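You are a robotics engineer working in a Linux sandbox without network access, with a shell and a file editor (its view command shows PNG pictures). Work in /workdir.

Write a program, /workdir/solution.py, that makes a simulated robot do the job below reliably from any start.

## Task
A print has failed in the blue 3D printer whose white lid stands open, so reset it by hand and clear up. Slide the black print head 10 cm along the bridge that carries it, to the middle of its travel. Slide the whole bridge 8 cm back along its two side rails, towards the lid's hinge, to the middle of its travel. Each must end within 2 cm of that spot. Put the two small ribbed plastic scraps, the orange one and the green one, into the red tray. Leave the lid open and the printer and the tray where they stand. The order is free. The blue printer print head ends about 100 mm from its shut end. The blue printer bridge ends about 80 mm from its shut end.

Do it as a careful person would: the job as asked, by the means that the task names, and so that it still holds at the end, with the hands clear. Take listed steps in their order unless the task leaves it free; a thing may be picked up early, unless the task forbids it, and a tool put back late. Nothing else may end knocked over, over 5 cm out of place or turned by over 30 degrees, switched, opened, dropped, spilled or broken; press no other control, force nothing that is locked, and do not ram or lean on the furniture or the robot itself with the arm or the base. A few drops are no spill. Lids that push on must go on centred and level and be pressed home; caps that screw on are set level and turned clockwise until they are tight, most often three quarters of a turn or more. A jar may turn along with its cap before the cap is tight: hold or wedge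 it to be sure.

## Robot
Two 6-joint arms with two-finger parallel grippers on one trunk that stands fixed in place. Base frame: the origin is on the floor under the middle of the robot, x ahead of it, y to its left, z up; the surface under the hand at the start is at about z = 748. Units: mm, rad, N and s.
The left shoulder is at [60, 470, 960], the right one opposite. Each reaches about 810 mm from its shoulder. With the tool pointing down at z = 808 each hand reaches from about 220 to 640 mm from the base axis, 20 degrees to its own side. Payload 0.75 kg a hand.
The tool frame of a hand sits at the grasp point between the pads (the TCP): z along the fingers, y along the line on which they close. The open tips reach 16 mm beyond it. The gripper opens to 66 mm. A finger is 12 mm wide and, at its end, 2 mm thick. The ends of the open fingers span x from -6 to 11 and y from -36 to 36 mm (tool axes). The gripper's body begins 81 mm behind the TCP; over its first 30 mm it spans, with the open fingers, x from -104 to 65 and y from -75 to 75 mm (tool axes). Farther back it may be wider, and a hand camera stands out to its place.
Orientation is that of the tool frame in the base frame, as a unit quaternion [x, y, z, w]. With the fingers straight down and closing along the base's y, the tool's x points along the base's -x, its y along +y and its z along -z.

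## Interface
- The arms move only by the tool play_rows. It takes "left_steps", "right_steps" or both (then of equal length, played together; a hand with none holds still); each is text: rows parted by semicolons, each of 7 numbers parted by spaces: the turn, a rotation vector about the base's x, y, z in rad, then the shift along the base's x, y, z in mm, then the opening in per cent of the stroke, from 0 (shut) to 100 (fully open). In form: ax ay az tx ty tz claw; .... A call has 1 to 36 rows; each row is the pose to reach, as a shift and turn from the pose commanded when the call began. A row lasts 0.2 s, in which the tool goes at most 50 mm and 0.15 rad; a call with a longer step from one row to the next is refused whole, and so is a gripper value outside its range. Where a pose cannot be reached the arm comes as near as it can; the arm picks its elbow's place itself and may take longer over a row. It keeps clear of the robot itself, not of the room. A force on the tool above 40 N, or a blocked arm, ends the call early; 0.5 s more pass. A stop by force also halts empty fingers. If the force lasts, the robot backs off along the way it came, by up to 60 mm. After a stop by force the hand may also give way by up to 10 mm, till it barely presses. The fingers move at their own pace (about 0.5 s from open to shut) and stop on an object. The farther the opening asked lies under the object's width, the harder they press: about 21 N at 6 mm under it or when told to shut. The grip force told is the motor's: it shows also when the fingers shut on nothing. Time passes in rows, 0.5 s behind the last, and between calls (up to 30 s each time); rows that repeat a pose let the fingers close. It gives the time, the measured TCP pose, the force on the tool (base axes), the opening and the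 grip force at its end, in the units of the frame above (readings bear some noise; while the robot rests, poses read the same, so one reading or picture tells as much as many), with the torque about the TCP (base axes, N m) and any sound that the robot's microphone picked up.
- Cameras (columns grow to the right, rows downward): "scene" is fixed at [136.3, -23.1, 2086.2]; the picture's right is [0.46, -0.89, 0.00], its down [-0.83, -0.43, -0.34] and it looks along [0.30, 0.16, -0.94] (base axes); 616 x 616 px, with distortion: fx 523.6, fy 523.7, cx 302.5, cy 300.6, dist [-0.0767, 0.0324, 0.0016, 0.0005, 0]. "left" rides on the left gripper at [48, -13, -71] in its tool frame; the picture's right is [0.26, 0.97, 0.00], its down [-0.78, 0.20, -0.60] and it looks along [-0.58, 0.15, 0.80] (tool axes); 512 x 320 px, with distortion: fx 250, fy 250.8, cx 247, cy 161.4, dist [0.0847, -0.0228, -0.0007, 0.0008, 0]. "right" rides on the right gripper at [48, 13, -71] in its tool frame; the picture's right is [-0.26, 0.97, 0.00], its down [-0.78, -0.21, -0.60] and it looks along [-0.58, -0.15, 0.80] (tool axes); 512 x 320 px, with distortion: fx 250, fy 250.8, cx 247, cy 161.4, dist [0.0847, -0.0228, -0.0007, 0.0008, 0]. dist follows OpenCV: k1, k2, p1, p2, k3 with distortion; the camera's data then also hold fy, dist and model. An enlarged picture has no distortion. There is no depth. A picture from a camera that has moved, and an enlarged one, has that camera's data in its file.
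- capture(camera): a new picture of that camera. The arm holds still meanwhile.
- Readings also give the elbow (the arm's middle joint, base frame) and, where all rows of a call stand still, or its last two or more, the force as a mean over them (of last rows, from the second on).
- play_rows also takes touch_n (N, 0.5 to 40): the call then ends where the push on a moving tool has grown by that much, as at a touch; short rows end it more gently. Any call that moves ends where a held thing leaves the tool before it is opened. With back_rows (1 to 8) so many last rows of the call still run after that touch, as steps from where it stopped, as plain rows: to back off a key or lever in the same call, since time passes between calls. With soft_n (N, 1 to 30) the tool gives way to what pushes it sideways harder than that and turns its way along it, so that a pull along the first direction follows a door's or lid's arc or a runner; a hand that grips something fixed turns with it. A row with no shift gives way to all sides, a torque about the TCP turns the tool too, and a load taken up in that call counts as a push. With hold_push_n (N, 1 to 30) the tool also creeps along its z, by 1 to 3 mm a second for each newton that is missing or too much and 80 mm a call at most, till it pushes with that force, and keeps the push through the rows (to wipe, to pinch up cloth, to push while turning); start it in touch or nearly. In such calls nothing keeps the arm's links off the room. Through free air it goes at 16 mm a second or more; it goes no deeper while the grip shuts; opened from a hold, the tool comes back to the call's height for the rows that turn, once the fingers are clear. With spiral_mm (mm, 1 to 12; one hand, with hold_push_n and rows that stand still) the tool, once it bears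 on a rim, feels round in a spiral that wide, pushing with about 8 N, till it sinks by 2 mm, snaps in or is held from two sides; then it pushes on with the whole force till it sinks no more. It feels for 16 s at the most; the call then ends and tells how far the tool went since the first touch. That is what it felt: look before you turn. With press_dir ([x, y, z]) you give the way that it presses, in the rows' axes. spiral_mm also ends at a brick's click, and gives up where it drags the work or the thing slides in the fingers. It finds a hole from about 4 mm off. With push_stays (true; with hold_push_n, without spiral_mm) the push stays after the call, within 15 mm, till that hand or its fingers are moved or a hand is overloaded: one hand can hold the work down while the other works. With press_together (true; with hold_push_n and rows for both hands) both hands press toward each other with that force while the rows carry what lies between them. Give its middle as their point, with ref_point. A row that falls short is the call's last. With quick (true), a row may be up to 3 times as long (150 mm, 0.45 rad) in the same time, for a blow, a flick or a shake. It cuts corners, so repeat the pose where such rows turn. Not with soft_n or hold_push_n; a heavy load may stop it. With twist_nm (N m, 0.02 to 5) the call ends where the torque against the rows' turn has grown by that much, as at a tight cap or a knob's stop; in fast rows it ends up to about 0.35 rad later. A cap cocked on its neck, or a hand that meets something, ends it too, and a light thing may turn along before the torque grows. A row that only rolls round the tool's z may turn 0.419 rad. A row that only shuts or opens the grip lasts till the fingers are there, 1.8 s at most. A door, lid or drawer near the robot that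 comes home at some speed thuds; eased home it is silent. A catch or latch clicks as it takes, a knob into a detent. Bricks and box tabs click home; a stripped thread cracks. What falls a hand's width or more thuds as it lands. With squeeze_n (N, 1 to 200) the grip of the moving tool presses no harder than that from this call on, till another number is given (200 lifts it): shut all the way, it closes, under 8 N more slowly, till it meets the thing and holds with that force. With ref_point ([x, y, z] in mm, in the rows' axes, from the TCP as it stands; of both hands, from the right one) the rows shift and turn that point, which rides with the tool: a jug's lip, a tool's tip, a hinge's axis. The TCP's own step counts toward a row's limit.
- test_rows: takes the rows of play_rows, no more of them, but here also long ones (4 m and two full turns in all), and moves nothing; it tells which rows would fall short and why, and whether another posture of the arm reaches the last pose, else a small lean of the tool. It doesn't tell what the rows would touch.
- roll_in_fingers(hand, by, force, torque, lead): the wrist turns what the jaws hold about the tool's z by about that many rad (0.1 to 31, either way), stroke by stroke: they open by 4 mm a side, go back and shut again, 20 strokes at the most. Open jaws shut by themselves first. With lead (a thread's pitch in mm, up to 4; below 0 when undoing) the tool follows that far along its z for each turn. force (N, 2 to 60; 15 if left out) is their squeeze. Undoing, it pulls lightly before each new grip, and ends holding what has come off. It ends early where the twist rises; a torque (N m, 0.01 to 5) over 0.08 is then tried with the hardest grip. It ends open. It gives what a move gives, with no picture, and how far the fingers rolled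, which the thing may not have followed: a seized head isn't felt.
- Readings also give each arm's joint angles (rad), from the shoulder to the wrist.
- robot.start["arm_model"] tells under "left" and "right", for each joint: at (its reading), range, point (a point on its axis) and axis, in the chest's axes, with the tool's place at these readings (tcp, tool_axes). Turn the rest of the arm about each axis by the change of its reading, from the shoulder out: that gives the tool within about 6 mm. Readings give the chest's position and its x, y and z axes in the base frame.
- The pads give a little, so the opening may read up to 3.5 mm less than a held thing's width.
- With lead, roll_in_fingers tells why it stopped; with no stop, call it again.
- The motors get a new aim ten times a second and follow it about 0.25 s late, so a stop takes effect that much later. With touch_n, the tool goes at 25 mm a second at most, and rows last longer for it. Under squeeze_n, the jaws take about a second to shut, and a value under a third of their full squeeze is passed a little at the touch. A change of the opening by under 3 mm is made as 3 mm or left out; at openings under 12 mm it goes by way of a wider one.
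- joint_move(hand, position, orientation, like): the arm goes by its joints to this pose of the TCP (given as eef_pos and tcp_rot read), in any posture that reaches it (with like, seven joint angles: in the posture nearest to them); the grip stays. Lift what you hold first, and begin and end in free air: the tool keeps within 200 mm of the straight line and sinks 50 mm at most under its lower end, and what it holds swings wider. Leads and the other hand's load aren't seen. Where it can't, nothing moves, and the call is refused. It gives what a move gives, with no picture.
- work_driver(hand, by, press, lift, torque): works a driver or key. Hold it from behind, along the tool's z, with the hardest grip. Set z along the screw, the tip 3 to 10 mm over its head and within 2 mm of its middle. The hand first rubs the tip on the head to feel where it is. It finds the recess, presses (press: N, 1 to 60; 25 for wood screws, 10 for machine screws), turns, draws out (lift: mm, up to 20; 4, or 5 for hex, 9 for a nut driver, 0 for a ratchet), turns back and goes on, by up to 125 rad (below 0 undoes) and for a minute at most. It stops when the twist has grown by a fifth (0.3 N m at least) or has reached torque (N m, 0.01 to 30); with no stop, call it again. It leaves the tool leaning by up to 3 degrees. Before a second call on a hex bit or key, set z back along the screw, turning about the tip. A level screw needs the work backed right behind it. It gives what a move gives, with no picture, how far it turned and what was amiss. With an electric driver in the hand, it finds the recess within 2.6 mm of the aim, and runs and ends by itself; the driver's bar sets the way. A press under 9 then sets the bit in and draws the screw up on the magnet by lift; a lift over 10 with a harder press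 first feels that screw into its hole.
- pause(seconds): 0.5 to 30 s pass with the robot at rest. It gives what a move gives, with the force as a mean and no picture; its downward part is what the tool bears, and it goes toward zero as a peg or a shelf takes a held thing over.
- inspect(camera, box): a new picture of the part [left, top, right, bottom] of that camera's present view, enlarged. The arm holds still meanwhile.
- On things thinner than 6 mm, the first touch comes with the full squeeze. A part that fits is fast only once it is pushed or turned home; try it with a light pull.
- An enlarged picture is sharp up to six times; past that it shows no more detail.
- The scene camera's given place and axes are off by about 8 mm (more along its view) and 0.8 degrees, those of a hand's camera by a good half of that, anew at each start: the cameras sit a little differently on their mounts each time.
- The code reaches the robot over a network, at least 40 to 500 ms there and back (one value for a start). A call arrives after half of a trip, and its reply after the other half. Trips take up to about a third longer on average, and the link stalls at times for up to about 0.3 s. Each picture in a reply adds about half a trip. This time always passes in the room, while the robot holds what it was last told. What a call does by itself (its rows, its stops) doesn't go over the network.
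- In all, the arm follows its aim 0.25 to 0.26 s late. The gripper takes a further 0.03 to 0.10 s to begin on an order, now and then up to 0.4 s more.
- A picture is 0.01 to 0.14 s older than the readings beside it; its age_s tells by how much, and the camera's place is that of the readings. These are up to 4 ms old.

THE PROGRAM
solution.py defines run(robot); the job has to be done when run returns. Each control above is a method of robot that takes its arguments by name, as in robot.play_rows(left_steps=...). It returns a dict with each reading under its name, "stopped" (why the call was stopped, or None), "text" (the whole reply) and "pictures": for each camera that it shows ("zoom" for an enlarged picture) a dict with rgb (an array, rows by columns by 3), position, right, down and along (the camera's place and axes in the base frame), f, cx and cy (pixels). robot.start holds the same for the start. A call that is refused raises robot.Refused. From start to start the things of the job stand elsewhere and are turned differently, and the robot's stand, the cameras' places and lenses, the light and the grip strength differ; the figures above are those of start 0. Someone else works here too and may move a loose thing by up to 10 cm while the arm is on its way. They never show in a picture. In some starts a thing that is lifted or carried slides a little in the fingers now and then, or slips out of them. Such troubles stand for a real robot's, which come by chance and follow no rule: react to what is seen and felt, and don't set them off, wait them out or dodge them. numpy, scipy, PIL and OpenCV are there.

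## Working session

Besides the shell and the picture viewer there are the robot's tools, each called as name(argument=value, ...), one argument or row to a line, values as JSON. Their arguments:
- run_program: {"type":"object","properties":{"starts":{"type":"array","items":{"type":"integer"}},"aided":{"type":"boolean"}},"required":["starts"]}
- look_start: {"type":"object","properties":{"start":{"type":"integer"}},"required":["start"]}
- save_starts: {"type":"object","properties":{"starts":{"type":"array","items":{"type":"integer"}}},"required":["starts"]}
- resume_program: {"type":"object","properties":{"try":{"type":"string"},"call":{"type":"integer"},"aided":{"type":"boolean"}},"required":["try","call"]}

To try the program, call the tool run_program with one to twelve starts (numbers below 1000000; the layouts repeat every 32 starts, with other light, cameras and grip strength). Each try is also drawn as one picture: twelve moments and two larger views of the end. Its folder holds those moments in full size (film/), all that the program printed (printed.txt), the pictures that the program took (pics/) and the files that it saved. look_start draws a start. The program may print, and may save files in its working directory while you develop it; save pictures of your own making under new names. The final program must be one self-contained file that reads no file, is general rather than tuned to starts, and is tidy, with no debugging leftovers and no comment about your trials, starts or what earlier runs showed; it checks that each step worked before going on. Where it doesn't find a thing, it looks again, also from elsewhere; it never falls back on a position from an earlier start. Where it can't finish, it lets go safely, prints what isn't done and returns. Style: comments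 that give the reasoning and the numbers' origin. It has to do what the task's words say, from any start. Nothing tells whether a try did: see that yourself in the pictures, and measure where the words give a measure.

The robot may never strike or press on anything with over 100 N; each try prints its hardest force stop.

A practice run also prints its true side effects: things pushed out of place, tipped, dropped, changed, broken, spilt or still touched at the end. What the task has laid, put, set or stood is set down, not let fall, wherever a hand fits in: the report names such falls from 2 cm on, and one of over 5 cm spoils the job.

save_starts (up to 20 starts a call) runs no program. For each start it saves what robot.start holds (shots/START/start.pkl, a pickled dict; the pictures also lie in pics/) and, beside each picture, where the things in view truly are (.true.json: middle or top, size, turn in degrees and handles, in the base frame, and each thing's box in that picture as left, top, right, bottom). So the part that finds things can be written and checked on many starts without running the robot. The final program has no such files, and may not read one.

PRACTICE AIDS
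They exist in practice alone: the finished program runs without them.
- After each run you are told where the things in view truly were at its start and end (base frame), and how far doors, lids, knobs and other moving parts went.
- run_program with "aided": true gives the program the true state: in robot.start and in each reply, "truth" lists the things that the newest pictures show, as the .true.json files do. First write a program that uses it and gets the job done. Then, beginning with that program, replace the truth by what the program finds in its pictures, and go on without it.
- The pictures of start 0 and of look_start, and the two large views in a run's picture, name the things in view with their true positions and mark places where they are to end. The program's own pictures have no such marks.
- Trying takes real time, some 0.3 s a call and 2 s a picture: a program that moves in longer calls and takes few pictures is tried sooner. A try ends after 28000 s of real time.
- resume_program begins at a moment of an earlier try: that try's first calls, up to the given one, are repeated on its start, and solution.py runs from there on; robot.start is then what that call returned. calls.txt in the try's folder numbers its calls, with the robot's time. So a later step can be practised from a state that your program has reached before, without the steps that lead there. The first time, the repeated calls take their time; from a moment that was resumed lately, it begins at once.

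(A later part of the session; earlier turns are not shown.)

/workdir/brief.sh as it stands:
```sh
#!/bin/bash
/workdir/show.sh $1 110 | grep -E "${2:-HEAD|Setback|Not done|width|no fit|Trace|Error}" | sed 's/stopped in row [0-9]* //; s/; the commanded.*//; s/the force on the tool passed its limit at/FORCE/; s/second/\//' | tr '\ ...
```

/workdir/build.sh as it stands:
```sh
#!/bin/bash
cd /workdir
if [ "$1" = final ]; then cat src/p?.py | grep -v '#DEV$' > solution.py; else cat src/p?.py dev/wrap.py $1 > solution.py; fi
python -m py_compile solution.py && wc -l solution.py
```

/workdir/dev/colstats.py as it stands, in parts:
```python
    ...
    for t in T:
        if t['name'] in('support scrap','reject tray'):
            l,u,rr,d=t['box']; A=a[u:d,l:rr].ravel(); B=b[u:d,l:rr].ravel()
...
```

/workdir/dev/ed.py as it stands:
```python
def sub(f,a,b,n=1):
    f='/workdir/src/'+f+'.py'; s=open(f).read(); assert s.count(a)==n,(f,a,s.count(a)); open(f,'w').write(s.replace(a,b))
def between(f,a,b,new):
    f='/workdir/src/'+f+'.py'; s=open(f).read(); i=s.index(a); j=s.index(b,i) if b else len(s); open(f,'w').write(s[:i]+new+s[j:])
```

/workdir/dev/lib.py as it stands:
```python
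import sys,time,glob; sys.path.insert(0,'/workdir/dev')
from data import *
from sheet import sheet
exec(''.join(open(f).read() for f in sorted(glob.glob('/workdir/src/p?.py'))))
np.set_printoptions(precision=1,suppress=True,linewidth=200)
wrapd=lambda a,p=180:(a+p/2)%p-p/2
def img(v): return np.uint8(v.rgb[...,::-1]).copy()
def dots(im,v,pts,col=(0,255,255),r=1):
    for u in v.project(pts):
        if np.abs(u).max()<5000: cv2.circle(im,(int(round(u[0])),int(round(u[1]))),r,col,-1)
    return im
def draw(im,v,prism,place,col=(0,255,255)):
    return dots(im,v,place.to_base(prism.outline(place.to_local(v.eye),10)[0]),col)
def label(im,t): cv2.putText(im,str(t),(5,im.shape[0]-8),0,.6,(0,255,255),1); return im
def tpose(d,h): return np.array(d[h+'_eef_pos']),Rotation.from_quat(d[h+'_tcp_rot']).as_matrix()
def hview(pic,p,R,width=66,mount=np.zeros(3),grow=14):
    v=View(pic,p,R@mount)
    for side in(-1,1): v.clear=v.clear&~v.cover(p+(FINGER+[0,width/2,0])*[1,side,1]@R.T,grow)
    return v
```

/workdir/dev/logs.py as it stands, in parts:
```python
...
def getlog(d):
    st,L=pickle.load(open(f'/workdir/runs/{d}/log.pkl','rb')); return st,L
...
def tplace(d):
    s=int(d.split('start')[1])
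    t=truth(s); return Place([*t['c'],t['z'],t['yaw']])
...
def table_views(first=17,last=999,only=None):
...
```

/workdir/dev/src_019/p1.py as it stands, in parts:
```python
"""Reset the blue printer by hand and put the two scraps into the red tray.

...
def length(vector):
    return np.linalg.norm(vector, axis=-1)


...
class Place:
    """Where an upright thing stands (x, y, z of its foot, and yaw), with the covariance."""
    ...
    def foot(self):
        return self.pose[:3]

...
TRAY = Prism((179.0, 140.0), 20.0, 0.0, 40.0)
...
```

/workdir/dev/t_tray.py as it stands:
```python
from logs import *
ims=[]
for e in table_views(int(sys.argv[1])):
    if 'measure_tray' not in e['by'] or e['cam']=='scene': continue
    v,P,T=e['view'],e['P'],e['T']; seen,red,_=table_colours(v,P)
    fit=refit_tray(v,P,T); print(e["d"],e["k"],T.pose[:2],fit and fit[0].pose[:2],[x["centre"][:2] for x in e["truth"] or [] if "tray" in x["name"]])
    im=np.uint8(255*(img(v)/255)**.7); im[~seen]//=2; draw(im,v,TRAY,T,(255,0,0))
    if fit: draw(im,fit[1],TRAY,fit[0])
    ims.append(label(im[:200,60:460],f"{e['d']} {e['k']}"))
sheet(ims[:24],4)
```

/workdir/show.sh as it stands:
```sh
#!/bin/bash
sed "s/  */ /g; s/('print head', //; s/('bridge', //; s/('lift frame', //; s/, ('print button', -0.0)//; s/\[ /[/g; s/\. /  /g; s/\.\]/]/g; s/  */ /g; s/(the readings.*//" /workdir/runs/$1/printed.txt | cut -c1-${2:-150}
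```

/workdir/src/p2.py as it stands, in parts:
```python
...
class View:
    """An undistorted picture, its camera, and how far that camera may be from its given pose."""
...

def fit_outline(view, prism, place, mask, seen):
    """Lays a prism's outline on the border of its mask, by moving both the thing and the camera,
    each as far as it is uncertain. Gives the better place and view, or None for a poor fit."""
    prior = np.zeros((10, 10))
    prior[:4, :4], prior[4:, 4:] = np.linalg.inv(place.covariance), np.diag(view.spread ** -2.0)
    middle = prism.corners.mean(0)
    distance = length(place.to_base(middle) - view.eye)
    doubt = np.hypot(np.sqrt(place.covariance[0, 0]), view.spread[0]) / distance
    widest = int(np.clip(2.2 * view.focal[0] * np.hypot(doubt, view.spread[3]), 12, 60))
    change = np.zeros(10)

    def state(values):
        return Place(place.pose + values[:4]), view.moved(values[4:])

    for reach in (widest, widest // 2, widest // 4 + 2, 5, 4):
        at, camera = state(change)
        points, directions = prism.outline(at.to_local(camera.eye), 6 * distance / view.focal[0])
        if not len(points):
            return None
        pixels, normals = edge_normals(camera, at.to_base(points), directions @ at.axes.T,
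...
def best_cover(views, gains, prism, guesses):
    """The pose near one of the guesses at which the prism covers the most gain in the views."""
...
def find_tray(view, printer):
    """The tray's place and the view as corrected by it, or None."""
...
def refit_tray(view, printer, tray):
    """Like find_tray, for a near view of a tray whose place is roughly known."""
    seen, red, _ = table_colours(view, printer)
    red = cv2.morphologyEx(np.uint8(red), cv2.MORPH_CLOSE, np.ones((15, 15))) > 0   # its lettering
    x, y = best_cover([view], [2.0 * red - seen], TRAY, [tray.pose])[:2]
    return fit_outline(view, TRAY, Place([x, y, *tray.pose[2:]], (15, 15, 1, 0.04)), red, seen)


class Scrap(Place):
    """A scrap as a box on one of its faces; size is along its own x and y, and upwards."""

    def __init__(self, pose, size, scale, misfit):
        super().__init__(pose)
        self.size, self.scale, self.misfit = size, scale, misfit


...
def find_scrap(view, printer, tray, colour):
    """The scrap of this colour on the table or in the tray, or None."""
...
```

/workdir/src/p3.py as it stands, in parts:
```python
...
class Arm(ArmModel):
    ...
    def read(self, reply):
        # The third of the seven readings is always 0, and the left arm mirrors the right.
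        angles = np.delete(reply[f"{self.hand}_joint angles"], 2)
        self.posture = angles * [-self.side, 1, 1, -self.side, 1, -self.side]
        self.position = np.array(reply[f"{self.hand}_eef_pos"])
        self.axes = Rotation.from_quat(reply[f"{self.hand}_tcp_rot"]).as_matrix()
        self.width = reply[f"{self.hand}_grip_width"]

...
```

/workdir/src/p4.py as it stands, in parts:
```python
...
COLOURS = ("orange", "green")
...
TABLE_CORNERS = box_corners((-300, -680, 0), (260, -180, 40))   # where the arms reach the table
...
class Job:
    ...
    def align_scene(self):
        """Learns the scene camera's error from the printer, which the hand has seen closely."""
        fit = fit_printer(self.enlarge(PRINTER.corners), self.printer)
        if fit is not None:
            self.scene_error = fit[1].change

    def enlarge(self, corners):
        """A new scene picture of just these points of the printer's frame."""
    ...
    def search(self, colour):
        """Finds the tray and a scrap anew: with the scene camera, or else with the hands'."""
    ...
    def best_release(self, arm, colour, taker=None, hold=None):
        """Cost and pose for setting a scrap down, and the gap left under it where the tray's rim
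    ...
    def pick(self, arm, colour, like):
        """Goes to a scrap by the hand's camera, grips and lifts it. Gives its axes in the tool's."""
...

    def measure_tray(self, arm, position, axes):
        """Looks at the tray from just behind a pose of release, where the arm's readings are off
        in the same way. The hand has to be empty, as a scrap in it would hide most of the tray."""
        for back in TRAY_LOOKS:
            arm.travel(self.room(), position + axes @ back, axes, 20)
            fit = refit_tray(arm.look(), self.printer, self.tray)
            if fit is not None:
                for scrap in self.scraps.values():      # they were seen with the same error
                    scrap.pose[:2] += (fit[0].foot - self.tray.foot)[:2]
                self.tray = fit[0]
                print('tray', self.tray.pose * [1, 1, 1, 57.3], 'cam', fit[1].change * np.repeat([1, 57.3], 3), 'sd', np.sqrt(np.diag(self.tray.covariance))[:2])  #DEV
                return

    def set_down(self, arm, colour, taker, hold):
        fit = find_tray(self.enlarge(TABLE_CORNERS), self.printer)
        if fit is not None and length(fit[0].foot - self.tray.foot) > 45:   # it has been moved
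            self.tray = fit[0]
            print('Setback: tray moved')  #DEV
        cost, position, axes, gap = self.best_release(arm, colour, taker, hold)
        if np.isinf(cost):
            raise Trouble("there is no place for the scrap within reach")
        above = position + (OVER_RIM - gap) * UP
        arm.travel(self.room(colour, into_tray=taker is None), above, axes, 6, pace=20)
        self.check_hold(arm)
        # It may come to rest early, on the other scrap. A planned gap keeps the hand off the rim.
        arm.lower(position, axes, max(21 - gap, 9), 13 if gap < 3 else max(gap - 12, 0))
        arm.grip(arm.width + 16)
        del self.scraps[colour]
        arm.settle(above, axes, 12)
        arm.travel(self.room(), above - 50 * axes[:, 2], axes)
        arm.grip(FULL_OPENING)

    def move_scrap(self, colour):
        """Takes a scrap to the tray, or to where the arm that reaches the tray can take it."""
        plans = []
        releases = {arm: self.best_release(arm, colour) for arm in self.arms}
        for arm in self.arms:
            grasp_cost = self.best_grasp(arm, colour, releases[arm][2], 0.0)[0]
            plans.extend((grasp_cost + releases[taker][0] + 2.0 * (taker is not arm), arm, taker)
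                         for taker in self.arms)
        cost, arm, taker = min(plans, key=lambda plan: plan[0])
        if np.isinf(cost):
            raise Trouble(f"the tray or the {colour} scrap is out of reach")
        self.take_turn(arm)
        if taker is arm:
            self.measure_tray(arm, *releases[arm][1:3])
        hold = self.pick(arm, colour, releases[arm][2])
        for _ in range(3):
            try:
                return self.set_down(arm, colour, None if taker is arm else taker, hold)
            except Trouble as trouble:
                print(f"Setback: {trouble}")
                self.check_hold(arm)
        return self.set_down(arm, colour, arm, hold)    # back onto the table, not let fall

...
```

View /workdir/view/a.png

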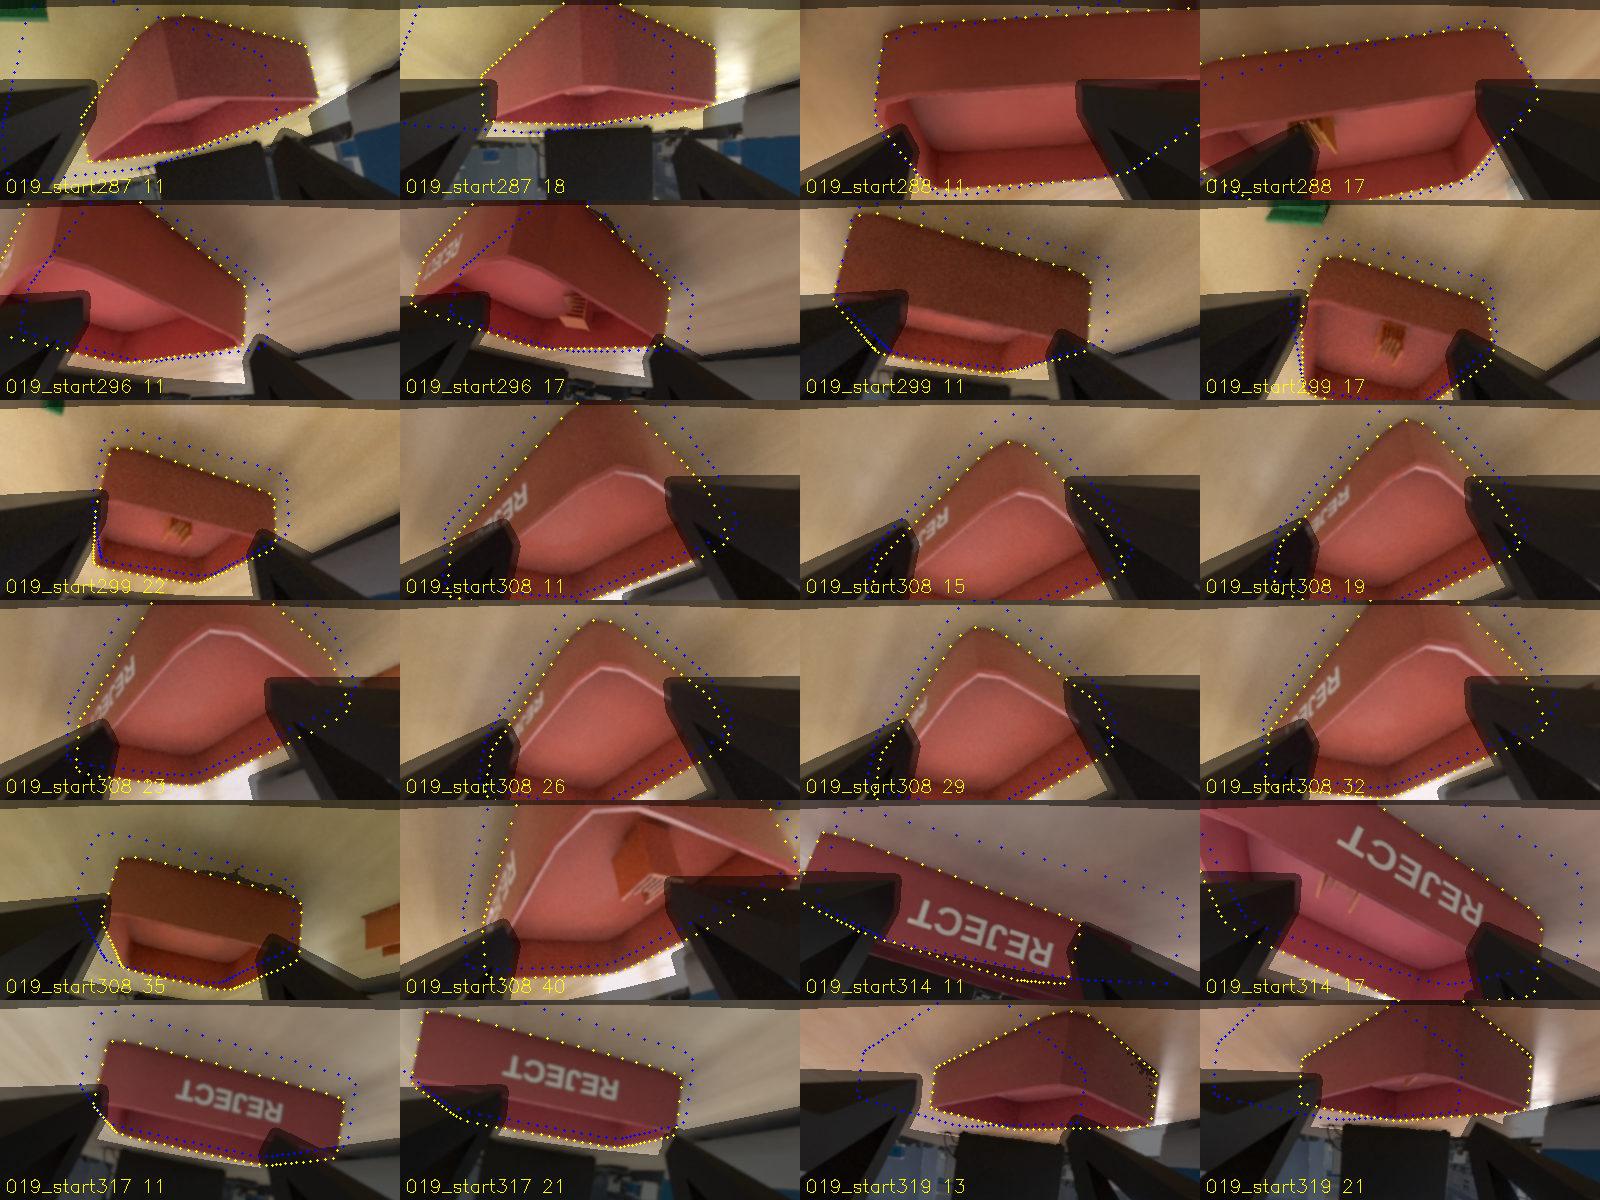

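```bash
cd /workdir/dev && cat > t_frames.py <<'E'
from logs import *
import itertools
for d,es in itertools.groupby(table_views(int(sys.argv[1])),key=lambda e:e['d']):
    out=[]; first=True
    for e in es:
        tr={x['name']:x for x in e['truth'] or []}
        if first and e['cam']=='scene' and 'reject tray' in tr:
            first=False; tp=tplace(d) if 0 else None
            st,_=getlog(d); P=[x for x in st['truth'] if x['name']=='blue printer'][0]
            rawfit=find_tray(View(e['pic']),e['P'])
            import re
            m=re.search(r'^tray \[(.*?)\]',open(f'/workdir/runs/{d}/printed.txt').read(),re.M); al=np.array(m.group(1).split(),float)
            out.append('P%s z%.0f rawscene%s aligned%s'%(np.int32(e['P'].foot[:2]-P['centre'][:2]),e['P'].foot[2]-(tr['reject tray']['centre'][2]-20),np.int32(rawfit[0].foot[:2]-tr['reject tray']['centre'][:2]) if rawfit else None,np.int32(al[:2]-tr['reject tray']['centre'][:2])))
        if 'measure_tray' in e['by'] and 'reject tray' in tr and len(out)<6:
            f=refit_tray(e['view'],e['P'],e['T'])
            if f: out.append('%sT%s'%(e['cam'][0],np.int32(f[0].foot[:2]-tr['reject tray']['centre'][:2])))
        if 'pick' in e['by'] and e['scraps'] and len(out)<6:
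            tc=min(e['scraps'],key=lambda c:length(c-e['p']))
            if length(tc-e['p'])<95:
                for c in COLOURS:
                    s=find_scrap(e['view'],e['P'],e['T'],c)
                    if s is not None and length(s.foot-tc)<50: out.append('%ss%s'%(e['cam'][0],np.int32(s.foot[:2]-tc[:2])))
    print(d,int(d[9:])%32,' '.join(out).replace('[ ','[').replace('  ',' '))
E
python t_frames.py 17
```

```text
Traceback (most recent call last):
  File "/workdir/dev/t_frames.py", line 9, in <module>
    st,_=getlog(d); P=[x for x in st['truth'] if x['name']=='blue printer'][0]
                      ~~~~~~~~~~~~~~~~~~~~~~~~~~~~~~~~~~~~~~~~~~~~~~~~~~~~~^^^
IndexError: list index out of range
```

```bash
cd /workdir/dev && cat data.py | head -40; python - <<'E'
from ed import *
s=open('t_frames.py').read()
s=s.replace("st,_=getlog(d); P=[x for x in st['truth'] if x['name']=='blue printer'][0]","st,L=getlog(d); P=([x for q in [st]+L for x in q['truth'] or [] if x['name']=='blue printer']+[dict(centre=[0,0])])[0]; del L")
open('t_frames.py','w').write(s)
E
python t_frames.py 17
```

```text
import json,pickle,os,numpy as np
def starts(): return sorted(int(s) for s in os.listdir('/workdir/shots') if os.path.exists(f'/workdir/shots/{s}/start.pkl'))
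def load(s): return pickle.load(open(f'/workdir/shots/{s}/start.pkl','rb'))
def things(s):
    T={}
    for c in('scene','left','right'):
        for x in json.load(open(f'/workdir/shots/{s}/pics/000_{c}.true.json'))['things']:
            T.setdefault((x['name'],tuple(x['centre'])),x)
    return list(T.values())
def truth(s):
    T=things(s); g=lambda n:[x for x in T if x['name']==n]
    h=g('blue printer print head')[0]; b=g('blue printer bridge')[0]
    d=np.array(h['centre'])-b['centre']
    yaw=0.5*(np.arctan2(d[1],d[0])-np.arctan2(4.8,129))+0.5*np.arcsin(-h['axis'][1])
    R=np.array([[np.cos(yaw),-np.sin(yaw)],[np.sin(yaw),np.cos(yaw)]])
    c=np.array(b['centre'][:2])-R@[6,87]
    tr=g('reject tray')[0]
    return dict(c=c,yaw=yaw,R=R,z=tr['foot_top_z'][0],head=np.array(h['centre']),tray=tr,scraps=g('support scrap'),printer=g('blue printer'),lid=g('blue printer lid'),hnow=h['now'],bnow=b['now'])
017_start244 20 P[-1 0] z-2 rawscene[9 -7] aligned[-12 -2] rs[2 5]
017_start246 22 P[1 -1] z1 rawscene[ 5 -15] aligned[5 -1] rs[-3 -7] rs[ 6 -11]
017_start247 23 P[0 0] z-2 rawscene[-8 0] aligned[-2 0] ls[5 3] ls[7 9]
017_start248 24 P[-4 0] z-2 rawscene[-7 6] aligned[-8 -2] rs[1 -3] rs[2 2]
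017_start249 25 P[4 2] z-2 rawscene[-18 -19] aligned[-1 1] rs[2 -2] rs[3 0]
017_start250 26 P[-3 -3] z-3 rawscene[-1 3] aligned[-4 -7] ls[1 3] ls[6 0]
017_start251 27 P[1 -3] z-2 rawscene[11 -13] aligned[-4 -4] rs[1 -6] rs[0 0]
017_start256 0 P[3 -1] z-0 rawscene[22 -15] aligned[-15 -15] rs[-10 -5] rs[0 -7] rs[0 -5] rs[1 0]
017_start257 1 P[0 2] z-0 rawscene[0 9] aligned[0 9] rs[0 -1] rs[0 -7]
017_start260 4 P[0 2] z-0 rawscene[ 0 -27] aligned[0 -1] ls[4 -3] ls[4 -7]
017_start261 5 P[0 0] z-2 rawscene[-17  1] aligned[-2 2] rs[1 2] rs[3 3]
018_start244 20 P[0 0] z-2 rawscene[8 -6] aligned[-14 -2] rs[3 8] rs[1 3]
018_start263 7 P[1 0] z-3 rawscene[ 5 -11] aligned[-5 -1] rs[3 -4] rs[0 1]
018_start264 8 P[3 1] z1 rawscene[4 -2] aligned[5 0] ls[1 -8] ls[0 -9] ls[-6 -16] ls[-5 -15]
018_start266 10 P[-4 -1] z0 rawscene[-13  2] aligned[1 0] rs[-2 -2] rs[0 0]
018_start267 11 P[0 0] z-1 rawscene[-14  4] aligned[-4 -3] ls[6 -3] ls[7 -7]
018_start271 15 P[-6 2] z-1 rawscene[-5 18] aligned[-2 3] rs[5 0] rs[2 5] rs[1 -1]
018_start277 21 P[1 0] z-0 rawscene[-12 16] aligned[-6 0] rs[1 -2] rs[1 -2]
018_start284 28 P[-1 -1] z-1 rawscene[9 12] aligned[-20 -9] rs[-4 5] rs[1 1] rs[1 1]
018_start285 29 P[0 1] z-2 rawscene[3 4] aligned[3 4] ls[5 5] rs[0 0] rs[-1 3] ls[5 8]
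018_start286 30 P[3 8] z-1 rawscene[37 -9] aligned[16 8] rs[-3 2] rs[-1 3] rs[0 2] rs[1 2]
018_start287 31 P[-7 -5] z-2 rawscene[-31 -28] aligned[-20 -16] ls[0 14] ls[2 16]
019_start287 31 P[-7 -6] z-1 rawscene[-32 -28] aligned[-20 -17] lT[6 26] ls[-1 16] ls[0 17] lT[8 28] ls[0 17]
019_start288 0 P[3 -2] z-1 rawscene[-8 -2] aligned[3 -8] rT[4 -8] rs[-1 -4] rT[2 -8] rs[0 -2]
019_start296 8 P[0 3] z1 rawscene[0 5] aligned[0 5] lT[-4 -16] ls[1 -8] lT[-4 -16] ls[-4 -16]
019_start299 11 P[8 3] z-1 rawscene[0 0] aligned[-9 -14] lT[-1 -17] ls[5 -4] lT[2 -9] ls[8 -4] ls[9 -8]
019_start308 20 P[3 0] z-2 rawscene[27 -8] aligned[-8 -4] rT[1 1] rs[1 5] rT[2 0] rs[1 5] rT[1 1]
019_start314 26 P[0 -1] z-3 rawscene[ 7 -18] aligned[-8 -1] lT[43 -21] ls[3 7] lT[6 -5] ls[5 1]
019_start317 29 P[0 0] z-3 rawscene[-20 -7] aligned[-10  0] lT[7 3] ls[5 5] rs[-1 0] lT[8 4] ls[4 7]
019_start319 31 P[3 -6] z0 rawscene[-5 -9] aligned[10 -29] lT[13 27] ls[-3 18] ls[-7 17] ls[-2 22] lT[10 26]
```

```bash
cd /workdir/dev && python - <<'E'
from ed import *
sub('p2','''def fit_outline(view, prism, place, mask, seen):
    """Lays a prism's outline on the border of its mask, by moving both the thing and the camera,
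    each as far as it is uncertain. Gives the better place and view, or None for a poor fit."""
''','''def fit_outline(view, prism, place, mask, seen, start=None):
    """Lays a prism's outline on the border of its mask, by moving both the thing and the camera,
    each as far as it is uncertain. The search begins at the pose start, if one is given.
    Gives the better place and view, or None for a poor fit."""
''')
sub('p2','''    change = np.zeros(10)

    def state''','''    change = np.r_[np.zeros(4) if start is None else start - place.pose, np.zeros(6)]

    def state''')
between('p2','''    x, y = best_cover([view], [2.0 * red - seen], TRAY, [tray.pose])[:2]''','''

class Scrap''','''    start = best_cover([view], [2.0 * red - seen], TRAY, [tray.pose])
    return fit_outline(view, TRAY, Place(tray.pose, (15, 20, 1, 0.04)), red, seen, start)
''')
E
sed -i 's/fit and fit\[0\].pose\[:2\],/fit and fit[0].pose[:2],fit and np.diag(fit[0].covariance)[:2]**.5,/' t_tray.py; python t_tray.py 19
cat > t_traymoved.py <<'E'
from logs import *
import itertools
for d,es in itertools.groupby(table_views(int(sys.argv[1])),key=lambda e:e['d']):
    out=[];last=None
    for e in es:
        if e['cam']!='scene': continue
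        f=find_tray(View(e['pic']),e['P'])
        if 'search' in e['by']: last=f
        elif last: out.append(None if f is None else int(length(f[0].foot-last[0].foot)))
    print(d[4:],out,end='; ')
E
python t_traymoved.py 17
```

```text
019_start287 11 [628.5  85.9] [654.7 124.1] [4.8 6.6] [[649.0, 103.0]]
019_start287 18 [629.   80.6] [657.1 121. ] [4.8 6.7] [[650.0, 98.0]]
019_start288 11 [569.3 -58.4] [570.3 -58.4] [5.  5.3] [[566.0, -50.0]]
019_start288 17 [571.7 -58.3] [570.2 -55.9] [4.8 5.6] [[567.0, -48.0]]
019_start296 11 [668.5 131.3] [664.9 112.6] [4.8 6.2] [[669.0, 126.0]]
019_start296 17 [668.6 131.3] [664.3 112.4] [4.8 6.2] [[669.0, 126.0]]
019_start299 11 [719.3 221. ] [726.2 217.7] [4.8 6. ] [[729.0, 235.0]]
019_start299 17 [721.3 219.4] [731.4 224.5] [4.8 6.4] [[731.0, 234.0]]
019_start299 22 [720.9 219.3] [731.7 221.7] [4.8 6.7] [[731.0, 234.0]]
019_start308 11 [559.6 -19.4] [568.4 -14.2] [5.1 5.4] [[568.0, -15.0]]
019_start308 15 [559.2 -19.5] [568.2 -14.8] [5.3 5.6] [[568.0, -15.0]]
019_start308 19 [558.9 -19.4] [567.8 -14.5] [5.3 5.5] [[568.0, -15.0]]
019_start308 23 [559.3 -20.2] [567.5 -14.8] [5.1 5.4] [[568.0, -15.0]]
019_start308 26 [559.2 -19.9] [567.2 -14.6] [5.2 5.6] [[568.0, -15.0]]
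019_start308 29 [559.1 -19.8] [567.8 -14.2] [5.1 5.8] [[568.0, -15.0]]
019_start308 32 [559.3 -19.3] [567.9 -14.3] [5.1 5.3] [[568.0, -15.0]]
019_start308 35 [558.9 -19.9] [572.5 -11.8] [4.8 6.7] [[568.0, -15.0]]
019_start308 40 [543.2 -16.9] [551.5 -10.2] [5.  5.2] [[553.0, -12.0]]
019_start314 11 [660.6 200.6] [684.3 190.3] [10.6  7.6] [[669.0, 202.0]]
019_start314 17 [660.8 200.3] [671.9 197.5] [4.9 5.6] [[669.0, 202.0]]
019_start317 11 [640.  115.8] [654.6 119.3] [4.9 6.5] [[650.0, 116.0]]
019_start317 21 [639.1 111.9] [654.3 116. ] [4.8 6.7] [[649.0, 112.0]]
019_start319 13 [659.   73.6] [664.1 123.2] [5.  6.8] [[649.0, 103.0]]
019_start319 21 [655.  69.] [662.6 119.2] [4.9 6.6] [[651.0, 99.0]]
019_start319 22 [655.  69.] [661.4 116.6] [5.  8.2] [[651.0, 99.0]]
start244 []; start246 []; start247 []; start248 []; start249 []; start250 [1]; start251 []; start256 []; start257 []; start260 []; start261 []; start244 [0]; start263 []; start264 []; start266 []; start267 []; start271 [6]; start277 []; start284 []; start285 []; start286 []; start287 []; start287 [0, 0]; start288 [2, 2]; start296 [0, 0]; start299 [0, 1]; start308 [0, 1]; start314 [0, 0]; start317 [1, 0, 0]; start319 [1, 3]; 
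```

```bash
cd /workdir/dev && python - <<'E'
from ed import *
sub('p4','''            if fit is not None:
                for scrap in self.scraps.values():''','''            # With both of its ends in view, the fit is good to about 6 mm.
            if fit is not None and fit[0].covariance.max() < 9 ** 2:
                for scrap in self.scraps.values():''')
between('p4','''        fit = find_tray(self.enlarge(TABLE_CORNERS), self.printer)
        if fit is not None and length''','''        cost, position, axes, gap = self.best_release(arm, colour, taker, hold)''','')
sub('p4','''        if taker is arm:
            self.measure_tray(arm, *releases[arm][1:3])
        hold = self.pick(arm, colour, releases[arm][2])
''','''        from_afar = self.tray
        if taker is arm:
            self.measure_tray(arm, *releases[arm][1:3])
        hold = self.pick(arm, colour, releases[arm][2])
        fit = find_tray(self.enlarge(TABLE_CORNERS), self.printer)
        if fit is not None and length(fit[0].foot - from_afar.foot) > 20:   # it has been moved
            self.tray = Place(self.tray.pose + fit[0].pose - from_afar.pose)
            print('Setback: tray moved')  #DEV
''')
E
cd .. && ./build.sh
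```

```text
1312 solution.py
```

run_program(
  starts=[308,319,314,299,340,326,332,334,333,337,328,343],
  aided=true,
)

```text
start 308: the program ran to its end; ended at 182 s after 124 calls; force stops 0; side effects: none; picture: runs/020_start308/film.png
truly, at the start (base frame, mm): blue printer print head middle [668.0, 468.0, 1082.0], slid to 0.0 (shut 0.0, open 200.0); blue printer bridge middle [539.0, 471.0, 1087.0], slid to 160.0 (shut 0.0, open 165.0); support scrap middle [450.0, 130.0, 764.0], turned 7.0 degrees; reject tray middle [568.0, -15.0, 776.0], turned -6.0 degrees; support scrap middle [348.0, -13.0, 764.0], turned 165.0 degrees; filament spool middle [370.0, 393.0, 902.0], turned -93.0 degrees; blue printer lift frame middle [568.0, 316.0, 1085.0], slid to 0.4 (shut 0.0, open 144.0); blue printer lid middle [516.0, 176.0, 1274.0], turned to 100.0 degrees (shut 0.0, open 100.0); blue printer door middle [519.0, 547.0, 991.0], turned to 0.0 degrees (shut 0.0, open 110.0); build plate middle [574.0, 398.0, 906.0], turned 177.0 degrees; blue printer middle [528.0, 384.0, 936.0], turned 177.0 degrees
truly, at the end (base frame, mm): blue printer print head middle [569.0, 393.0, 1080.0], slid to 94.7 (shut 0.0, open 200.0); blue printer bridge middle [534.0, 391.0, 1086.0], slid to 79.5 (shut 0.0, open 165.0); support scrap middle [525.0, -43.0, 768.0], turned -25.0 degrees; reject tray middle [569.0, -14.0, 776.0], turned -6.0 degrees; support scrap middle [571.0, -6.0, 768.0], turned 140.0 degrees; filament spool middle [370.0, 393.0, 902.0], turned -93.0 degrees
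truly, parts that move: blue printer print head slides from 0 (shut) to 200 (open) mm: 0 at the start, 0 to 94.7 on the way, 94.7 at the end; blue printer bridge slides from 0 (shut) to 165 (open) mm: 160 at the start, 77 to 160 on the way, 79.5 at the end; blue printer lift frame slides from 0 (shut) to 144 (open) mm: 0.4 at the start, 0.4 to 1.6 on the way, 1.6 at the end; blue printer lid turns from 0 (shut) to 100 (open) degrees: 100 at the start, 100 to 100 on the way, 100 at the end; blue printer door turns from 0 (shut) to 110 (open) degrees: 0 at the start, 0 to 0 on the way, 0 at the end

start 319: the program ran to its end; ended at 173 s after 133 calls; force stops 0; side effects: none; picture: runs/020_start319/film.png
truly, at the start (base frame, mm): blue printer print head middle [673.0, 580.0, 1074.0], slid to 0.0 (shut 0.0, open 200.0); blue printer bridge middle [545.0, 564.0, 1080.0], slid to 160.0 (shut 0.0, open 165.0); support scrap middle [377.0, 198.0, 756.0], turned 33.0 degrees; reject tray middle [649.0, 103.0, 768.0], turned 148.0 degrees; support scrap middle [486.0, 48.0, 756.0], turned -106.0 degrees
truly, at the end (base frame, mm): blue printer print head middle [585.0, 492.0, 1073.0], slid to 95.1 (shut 0.0, open 200.0); blue printer bridge middle [552.0, 485.0, 1079.0], slid to 80.1 (shut 0.0, open 165.0); support scrap middle [626.0, 78.0, 764.0], turned 45.0 degrees; reject tray middle [650.0, 99.0, 768.0], turned 149.0 degrees; support scrap middle [582.0, 102.0, 764.0], turned -93.0 degrees; filament spool middle [389.0, 463.0, 894.0], turned -85.0 degrees
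truly, parts that move: blue printer print head slides from 0 (shut) to 200 (open) mm: 0 at the start, 0 to 95.1 on the way, 95.1 at the end; blue printer bridge slides from 0 (shut) to 165 (open) mm: 160 at the start, 70 to 160 on the way, 80.1 at the end; blue printer lid turns from 0 (shut) to 100 (open) degrees: 100 at the start, 100 to 100 on the way, 100 at the end; blue printer lift frame slides from 0 (shut) to 144 (open) mm: 0.4 at the start, 0.4 to 1.3 on the way, 1.3 at the end; blue printer door turns from 0 (shut) to 110 (open) degrees: 0 at the start, 0 to 0 on the way, 0 at the end

start 314: the program ran to its end; ended at 171 s after 125 calls; force stops 0; side effects: none; picture: runs/020_start314/film.png
truly, at the start (base frame, mm): blue printer print head middle [678.0, 683.0, 1073.0], slid to 0.0 (shut 0.0, open 200.0); blue printer bridge middle [551.0, 665.0, 1078.0], slid to 160.0 (shut 0.0, open 165.0); support scrap middle [422.0, 123.0, 755.0], turned 156.0 degrees; reject tray middle [669.0, 202.0, 767.0], turned -74.0 degrees; support scrap middle [493.0, 10.0, 755.0], turned -107.0 degrees; blue printer lid middle [576.0, 370.0, 1265.0], turned to 100.0 degrees (shut 0.0, open 100.0)
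truly, at the end (base frame, mm): blue printer print head middle [597.0, 590.0, 1072.0], slid to 91.0 (shut 0.0, open 200.0); blue printer bridge middle [559.0, 582.0, 1077.0], slid to 76.4 (shut 0.0, open 165.0); support scrap middle [644.0, 175.0, 759.0], turned -156.0 degrees; reject tray middle [668.0, 204.0, 767.0], turned -74.0 degrees; support scrap middle [622.0, 228.0, 759.0], turned -57.0 degrees
truly, parts that move: blue printer print head slides from 0 (shut) to 200 (open) mm: 0 at the start, 0 to 91 on the way, 91 at the end; blue printer bridge slides from 0 (shut) to 165 (open) mm: 160 at the start, 76.4 to 160.5 on the way, 76.4 at the end; blue printer lid turns from 0 (shut) to 100 (open) degrees: 100 at the start, 100 to 100 on the way, 100 at the end; blue printer lift frame slides from 0 (shut) to 144 (open) mm: 0.4 at the start, 0.4 to 1.3 on the way, 1.3 at the end; blue printer door turns from 0 (shut) to 110 (open) degrees: 0 at the start, 0 to 0 on the way, 0 at the end

start 299: the program ran to its end; ended at 204 s after 149 calls; force stops 0; side effects: none; picture: runs/020_start299/film.png
truly, at the start (base frame, mm): blue printer print head middle [726.0, 653.0, 1068.0], slid to 0.0 (shut 0.0, open 200.0); blue printer bridge middle [597.0, 638.0, 1073.0], slid to 160.0 (shut 0.0, open 165.0); support scrap middle [526.0, 122.0, 750.0], turned -4.0 degrees; reject tray middle [729.0, 235.0, 762.0], turned -4.0 degrees; support scrap middle [596.0, 163.0, 750.0], turned -78.0 degrees; blue printer lid middle [615.0, 343.0, 1260.0], turned to 100.0 degrees (shut 0.0, open 100.0); filament spool middle [441.0, 538.0, 888.0], turned -86.0 degrees
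truly, at the end (base frame, mm): blue printer print head middle [633.0, 568.0, 1066.0], slid to 99.4 (shut 0.0, open 200.0); blue printer bridge middle [603.0, 561.0, 1072.0], slid to 82.9 (shut 0.0, open 165.0); support scrap middle [712.0, 239.0, 754.0], turned -2.0 degrees; reject tray middle [729.0, 232.0, 762.0], turned -3.0 degrees; support scrap middle [663.0, 235.0, 754.0], turned -88.0 degrees
truly, parts that move: blue printer print head slides from 0 (shut) to 200 (open) mm: 0 at the start, 0 to 99.4 on the way, 99.4 at the end; blue printer bridge slides from 0 (shut) to 165 (open) mm: 160 at the start, 82.9 to 164.4 on the way, 82.9 at the end; blue printer lid turns from 0 (shut) to 100 (open) degrees: 100 at the start, 100 to 100 on the way, 100 at the end; blue printer door turns from 0 (shut) to 110 (open) degrees: 0 at the start, 0 to 0 on the way, 0 at the end; blue printer lift frame slides from 0 (shut) to 144 (open) mm: 0.4 at the start, 0.4 to 2.3 on the way, 2.3 at the end

start 340: the program ran to its end; ended at 199 s after 142 calls; force stops 0; side effects: none; picture: runs/020_start340/film.png
truly, at the start (base frame, mm): blue printer print head middle [668.0, 468.0, 1082.0], slid to 0.0 (shut 0.0, open 200.0); blue printer bridge middle [539.0, 471.0, 1087.0], slid to 160.0 (shut 0.0, open 165.0); support scrap middle [450.0, 130.0, 764.0], turned 7.0 degrees; reject tray middle [568.0, -15.0, 776.0], turned -6.0 degrees; support scrap middle [348.0, -13.0, 764.0], turned 165.0 degrees; blue printer lid middle [516.0, 176.0, 1274.0], turned to 100.0 degrees (shut 0.0, open 100.0); filament spool middle [370.0, 393.0, 902.0], turned -93.0 degrees; blue printer lift frame middle [568.0, 316.0, 1085.0], slid to 0.4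 (shut 0.0, open 144.0); blue printer door middle [519.0, 547.0, 991.0], turned to 0.0 degrees (shut 0.0, open 110.0)
truly, at the end (base frame, mm): blue printer print head middle [568.0, 397.0, 1080.0], slid to 95.4 (shut 0.0, open 200.0); blue printer bridge middle [534.0, 394.0, 1086.0], slid to 82.7 (shut 0.0, open 165.0); support scrap middle [539.0, -18.0, 768.0], turned 37.0 degrees; reject tray middle [568.0, -15.0, 776.0], turned -6.0 degrees; support scrap middle [598.0, -40.0, 768.0], turned -115.0 degrees; filament spool middle [370.0, 393.0, 902.0], turned -93.0 degrees
truly, parts that move: blue printer print head slides from 0 (shut) to 200 (open) mm: 0 at the start, 0 to 95.4 on the way, 95.4 at the end; blue printer bridge slides from 0 (shut) to 165 (open) mm: 160 at the start, 75.4 to 160 on the way, 82.7 at the end; blue printer lid turns from 0 (shut) to 100 (open) degrees: 100 at the start, 100 to 100 on the way, 100 at the end; blue printer lift frame slides from 0 (shut) to 144 (open) mm: 0.4 at the start, 0.4 to 1.8 on the way, 1.8 at the end; blue printer door turns from 0 (shut) to 110 (open) degrees: 0 at the start, 0 to 0 on the way, 0 at the end

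start 326: the simulator could not run this start; take another

start 332: the program ran to its end; ended at 195 s after 124 calls; force stops 0; side effects: none; picture: runs/020_start332/film.png
truly, at the start (base frame, mm): blue printer print head middle [687.0, 555.0, 1080.0], slid to 0.0 (shut 0.0, open 200.0); blue printer bridge middle [558.0, 542.0, 1085.0], slid to 160.0 (shut 0.0, open 165.0); support scrap middle [383.0, 48.0, 761.0], turned 105.0 degrees; reject tray middle [618.0, 104.0, 774.0], turned 98.0 degrees; support scrap middle [452.0, 6.0, 761.0], turned 14.0 degrees; blue printer lid middle [571.0, 246.0, 1272.0], turned to 100.0 degrees (shut 0.0, open 100.0); filament spool middle [400.0, 444.0, 900.0], turned -86.0 degrees; blue printer lift frame middle [606.0, 391.0, 1083.0], slid to 0.4 (shut 0.0, open 144.0)
truly, at the end (base frame, mm): blue printer print head middle [597.0, 470.0, 1078.0], slid to 94.9 (shut 0.0, open 200.0); blue printer bridge middle [563.0, 464.0, 1084.0], slid to 81.7 (shut 0.0, open 165.0); support scrap middle [603.0, 106.0, 765.0], turned 78.0 degrees; reject tray middle [618.0, 104.0, 774.0], turned 98.0 degrees; support scrap middle [620.0, 56.0, 765.0], turned -28.0 degrees; filament spool middle [400.0, 444.0, 900.0], turned -86.0 degrees
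truly, parts that move: blue printer print head slides from 0 (shut) to 200 (open) mm: 0 at the start, 0 to 94.9 on the way, 94.9 at the end; blue printer bridge slides from 0 (shut) to 165 (open) mm: 160 at the start, 79.8 to 160 on the way, 81.7 at the end; blue printer lid turns from 0 (shut) to 100 (open) degrees: 100 at the start, 100 to 100 on the way, 100 at the end; blue printer lift frame slides from 0 (shut) to 144 (open) mm: 0.4 at the start, 0.4 to 1.5 on the way, 1.5 at the end; blue printer door turns from 0 (shut) to 110 (open) degrees: 0 at the start, 0 to 0 on the way, 0 at the end

start 334: the program ran to its end; ended at 167 s after 125 calls; force stops 0; side effects: none; picture: runs/020_start334/film.png
truly, at the start (base frame, mm): blue printer print head middle [653.0, 534.0, 1067.0], slid to 0.0 (shut 0.0, open 200.0); blue printer bridge middle [524.0, 522.0, 1073.0], slid to 160.0 (shut 0.0, open 165.0); support scrap middle [413.0, -62.0, 748.0], turned -87.0 degrees; reject tray middle [530.0, 115.0, 761.0], turned 86.0 degrees; support scrap middle [524.0, -45.0, 748.0], turned 68.0 degrees; blue printer door middle [496.0, 595.0, 976.0], turned to 0.0 degrees (shut 0.0, open 110.0)
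truly, at the end (base frame, mm): blue printer print head middle [564.0, 454.0, 1066.0], slid to 93.7 (shut 0.0, open 200.0); blue printer bridge middle [529.0, 447.0, 1072.0], slid to 84.8 (shut 0.0, open 165.0); support scrap middle [514.0, 106.0, 752.0], turned -94.0 degrees; reject tray middle [530.0, 108.0, 761.0], turned 87.0 degrees; support scrap middle [507.0, 45.0, 752.0], turned 65.0 degrees; filament spool middle [366.0, 425.0, 887.0], turned -87.0 degrees
truly, parts that move: blue printer print head slides from 0 (shut) to 200 (open) mm: 0 at the start, 0 to 93.7 on the way, 93.7 at the end; blue printer bridge slides from 0 (shut) to 165 (open) mm: 160 at the start, 81.2 to 160 on the way, 84.8 at the end; blue printer door turns from 0 (shut) to 110 (open) degrees: 0 at the start, 0 to 0 on the way, 0 at the end; blue printer lid turns from 0 (shut) to 100 (open) degrees: 100 at the start, 100 to 100 on the way, 100 at the end; blue printer lift frame slides from 0 (shut) to 144 (open) mm: 0.4 at the start, 0.4 to 1.4 on the way, 1.4 at the end

start 333: the program ran to its end; ended at 239 s after 157 calls; force stops 0; side effects: none; picture: runs/020_start333/film.png
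truly, at the start (base frame, mm): blue printer print head middle [732.0, 526.0, 1081.0], slid to 0.0 (shut 0.0, open 200.0); blue printer bridge middle [603.0, 525.0, 1087.0], slid to 160.0 (shut 0.0, open 165.0); support scrap middle [430.0, 69.0, 763.0], turned 85.0 degrees; reject tray middle [628.0, 52.0, 776.0], turned 177.0 degrees; support scrap middle [541.0, -89.0, 763.0], turned 27.0 degrees
truly, at the end (base frame, mm): blue printer print head middle [625.0, 452.0, 1080.0], slid to 104.6 (shut 0.0, open 200.0); blue printer bridge middle [600.0, 448.0, 1086.0], slid to 82.2 (shut 0.0, open 165.0); support scrap middle [613.0, 40.0, 767.0], turned 87.0 degrees; reject tray middle [626.0, 55.0, 776.0], turned 176.0 degrees; support scrap middle [573.0, 66.0, 767.0], turned 85.0 degrees; filament spool middle [436.0, 443.0, 902.0], turned -92.0 degrees
truly, parts that move: blue printer print head slides from 0 (shut) to 200 (open) mm: 0 at the start, 0 to 104.6 on the way, 104.6 at the end; blue printer bridge slides from 0 (shut) to 165 (open) mm: 160 at the start, 77.4 to 160 on the way, 82.2 at the end; blue printer door turns from 0 (shut) to 110 (open) degrees: 0 at the start, 0 to 0 on the way, 0 at the end; blue printer lift frame slides from 0 (shut) to 144 (open) mm: 0.4 at the start, 0.4 to 1.5 on the way, 1.5 at the end; blue printer lid turns from 0 (shut) to 100 (open) degrees: 100 at the start, 100 to 100 on the way, 100 at the end; blue printer power switch turns from -12 (shut) to 12 (open) degrees: -12 at the start, -12 to -12 on the way, -12 at the end

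start 337: the program ran to its end; ended at 190 s after 143 calls; force stops 0; side effects: none; picture: runs/020_start337/film.png
truly, at the start (base frame, mm): blue printer print head middle [671.0, 499.0, 1069.0], slid to 0.0 (shut 0.0, open 200.0); blue printer bridge middle [542.0, 492.0, 1075.0], slid to 160.0 (shut 0.0, open 165.0); support scrap middle [304.0, 69.0, 751.0], turned 21.0 degrees; reject tray middle [550.0, 62.0, 763.0], turned -179.0 degrees; support scrap middle [444.0, -178.0, 751.0], turned 9.0 degrees; filament spool middle [380.0, 402.0, 889.0], turned -89.0 degrees; blue printer lift frame middle [583.0, 339.0, 1072.0], slid to 0.4 (shut 0.0, open 144.0); blue printer door middle [517.0, 566.0, 978.0], turned to 0.0 degrees (shut 0.0, open 110.0); blue printer lid middle [541.0, 196.0, 1261.0], turned to 100.0 degrees (shut 0.0, open 100.0); build plate middle [583.0, 421.0, 893.0], turned -179.0 degrees; blue printer middle [538.0, 404.0, 923.0], turned -179.0 degrees
truly, at the end (base frame, mm): blue printer print head middle [579.0, 422.0, 1068.0], slid to 93.2 (shut 0.0, open 200.0); blue printer bridge middle [544.0, 417.0, 1074.0], slid to 84.7 (shut 0.0, open 165.0); support scrap middle [543.0, 68.0, 755.0], turned -1.0 degrees; reject tray middle [554.0, 59.0, 763.0], turned -179.0 degrees; support scrap middle [504.0, 64.0, 755.0], turned -75.0 degrees; filament spool middle [380.0, 402.0, 889.0], turned -89.0 degrees
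truly, parts that move: blue printer print head slides from 0 (shut) to 200 (open) mm: 0 at the start, 0 to 93.2 on the way, 93.2 at the end; blue printer bridge slides from 0 (shut) to 165 (open) mm: 160 at the start, 81.6 to 160 on the way, 84.7 at the end; blue printer lift frame slides from 0 (shut) to 144 (open) mm: 0.4 at the start, 0.4 to 1.3 on the way, 1.3 at the end; blue printer door turns from 0 (shut) to 110 (open) degrees: 0 at the start, 0 to 0 on the way, 0 at the end; blue printer lid turns from 0 (shut) to 100 (open) degrees: 100 at the start, 100 to 100 on the way, 100 at the end

start 328: the program ran to its end; ended at 172 s after 127 calls; force stops 0; side effects: none; picture: runs/020_start328/film.png
truly, at the start (base frame, mm): blue printer print head middle [664.0, 615.0, 1082.0], slid to 0.0 (shut 0.0, open 200.0); blue printer bridge middle [536.0, 597.0, 1088.0], slid to 160.0 (shut 0.0, open 165.0); support scrap middle [408.0, 147.0, 764.0], turned 129.0 degrees; reject tray middle [669.0, 126.0, 777.0], turned -16.0 degrees; support scrap middle [503.0, -45.0, 764.0], turned -102.0 degrees; blue printer lid middle [560.0, 303.0, 1275.0], turned to 100.0 degrees (shut 0.0, open 100.0); blue printer lift frame middle [590.0, 448.0, 1086.0], slid to 0.4 (shut 0.0, open 144.0); filament spool middle [382.0, 494.0, 903.0], turned -84.0 degrees; blue printer door middle [505.0, 670.0, 992.0], turned to 0.0 degrees (shut 0.0, open 110.0)
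truly, at the end (base frame, mm): blue printer print head middle [566.0, 529.0, 1081.0], slid to 106.5 (shut 0.0, open 200.0); blue printer bridge middle [544.0, 522.0, 1087.0], slid to 84.4 (shut 0.0, open 165.0); support scrap middle [647.0, 162.0, 768.0], turned 78.0 degrees; reject tray middle [666.0, 124.0, 777.0], turned -18.0 degrees; support scrap middle [624.0, 107.0, 768.0], turned -72.0 degrees
truly, parts that move: blue printer print head slides from 0 (shut) to 200 (open) mm: 0 at the start, 0 to 106.5 on the way, 106.5 at the end; blue printer bridge slides from 0 (shut) to 165 (open) mm: 160 at the start, 83.9 to 160 on the way, 84.4 at the end; blue printer lid turns from 0 (shut) to 100 (open) degrees: 100 at the start, 100 to 100 on the way, 100 at the end; blue printer lift frame slides from 0 (shut) to 144 (open) mm: 0.4 at the start, 0.4 to 1.4 on the way, 1.4 at the end; blue printer door turns from 0 (shut) to 110 (open) degrees: 0 at the start, 0 to 0 on the way, 0 at the end

start 343: the program ran to its end; ended at 196 s after 129 calls; force stops 0; side effects: none; picture: runs/020_start343/film.png
truly, at the start (base frame, mm): blue printer print head middle [670.0, 580.0, 1067.0], slid to 0.0 (shut 0.0, open 200.0); blue printer bridge middle [541.0, 571.0, 1073.0], slid to 160.0 (shut 0.0, open 165.0); support scrap middle [397.0, -8.0, 750.0], turned -17.0 degrees; reject tray middle [599.0, 68.0, 762.0], turned -152.0 degrees; support scrap middle [444.0, 172.0, 750.0], turned 34.0 degrees; blue printer lid middle [545.0, 275.0, 1260.0], turned to 100.0 degrees (shut 0.0, open 100.0); blue printer lift frame middle [585.0, 419.0, 1071.0], slid to 0.4 (shut 0.0, open 144.0); filament spool middle [380.0, 479.0, 888.0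], turned -88.0 degrees; blue printer door middle [516.0, 645.0, 977.0], turned to 0.0 degrees (shut 0.0, open 110.0)
truly, at the end (base frame, mm): blue printer print head middle [578.0, 497.0, 1066.0], slid to 95.0 (shut 0.0, open 200.0); blue printer bridge middle [544.0, 491.0, 1072.0], slid to 80.2 (shut 0.0, open 165.0); support scrap middle [566.0, 47.0, 754.0], turned 3.0 degrees; reject tray middle [595.0, 75.0, 762.0], turned -152.0 degrees; support scrap middle [574.0, 120.0, 754.0], turned -61.0 degrees; filament spool middle [380.0, 479.0, 888.0], turned -88.0 degrees
truly, parts that move: blue printer print head slides from 0 (shut) to 200 (open) mm: 0 at the start, 0 to 97.1 on the way, 95 at the end; blue printer bridge slides from 0 (shut) to 165 (open) mm: 160 at the start, 75.5 to 160 on the way, 80.2 at the end; blue printer lid turns from 0 (shut) to 100 (open) degrees: 100 at the start, 100 to 100 on the way, 100 at the end; blue printer lift frame slides from 0 (shut) to 144 (open) mm: 0.4 at the start, 0.4 to 1.7 on the way, 1.7 at the end; blue printer door turns from 0 (shut) to 110 (open) degrees: 0 at the start, 0 to 0 on the way, 0 at the end
```

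```bash
cd /workdir && for d in runs/020_*; do echo -n "$(basename $d): "; ./brief.sh $(basename $d) "Setback|Not done|no fit|Trace|Error|^calls"; done 2>/dev/null
```

```text
020_start299: Setback: the scrap is not in the fingers;calls 149 pics 27 t 203.0 cpu 16;
020_start308: calls 124 pics 23 t 180.7 cpu 10;
020_start314: calls 125 pics 26 t 170.4 cpu 14;
020_start319: calls 133 pics 26 t 172.5 cpu 14;
020_start328: calls 127 pics 23 t 171.4 cpu 12;
020_start332: calls 124 pics 25 t 195.3 cpu 15;
020_start333: calls 157 pics 27 t 238.4 cpu 17;
020_start334: calls 125 pics 23 t 166.9 cpu 11;
020_start337: Setback: the scrap is not in the fingers;calls 143 pics 27 t 189.3 cpu 17;
020_start340: Setback: (left hand): the held thing left the tool;calls 142 pics 27 t 198.0 cpu 12;
020_start343: calls 129 pics 24 t 194.7 cpu 14;
```

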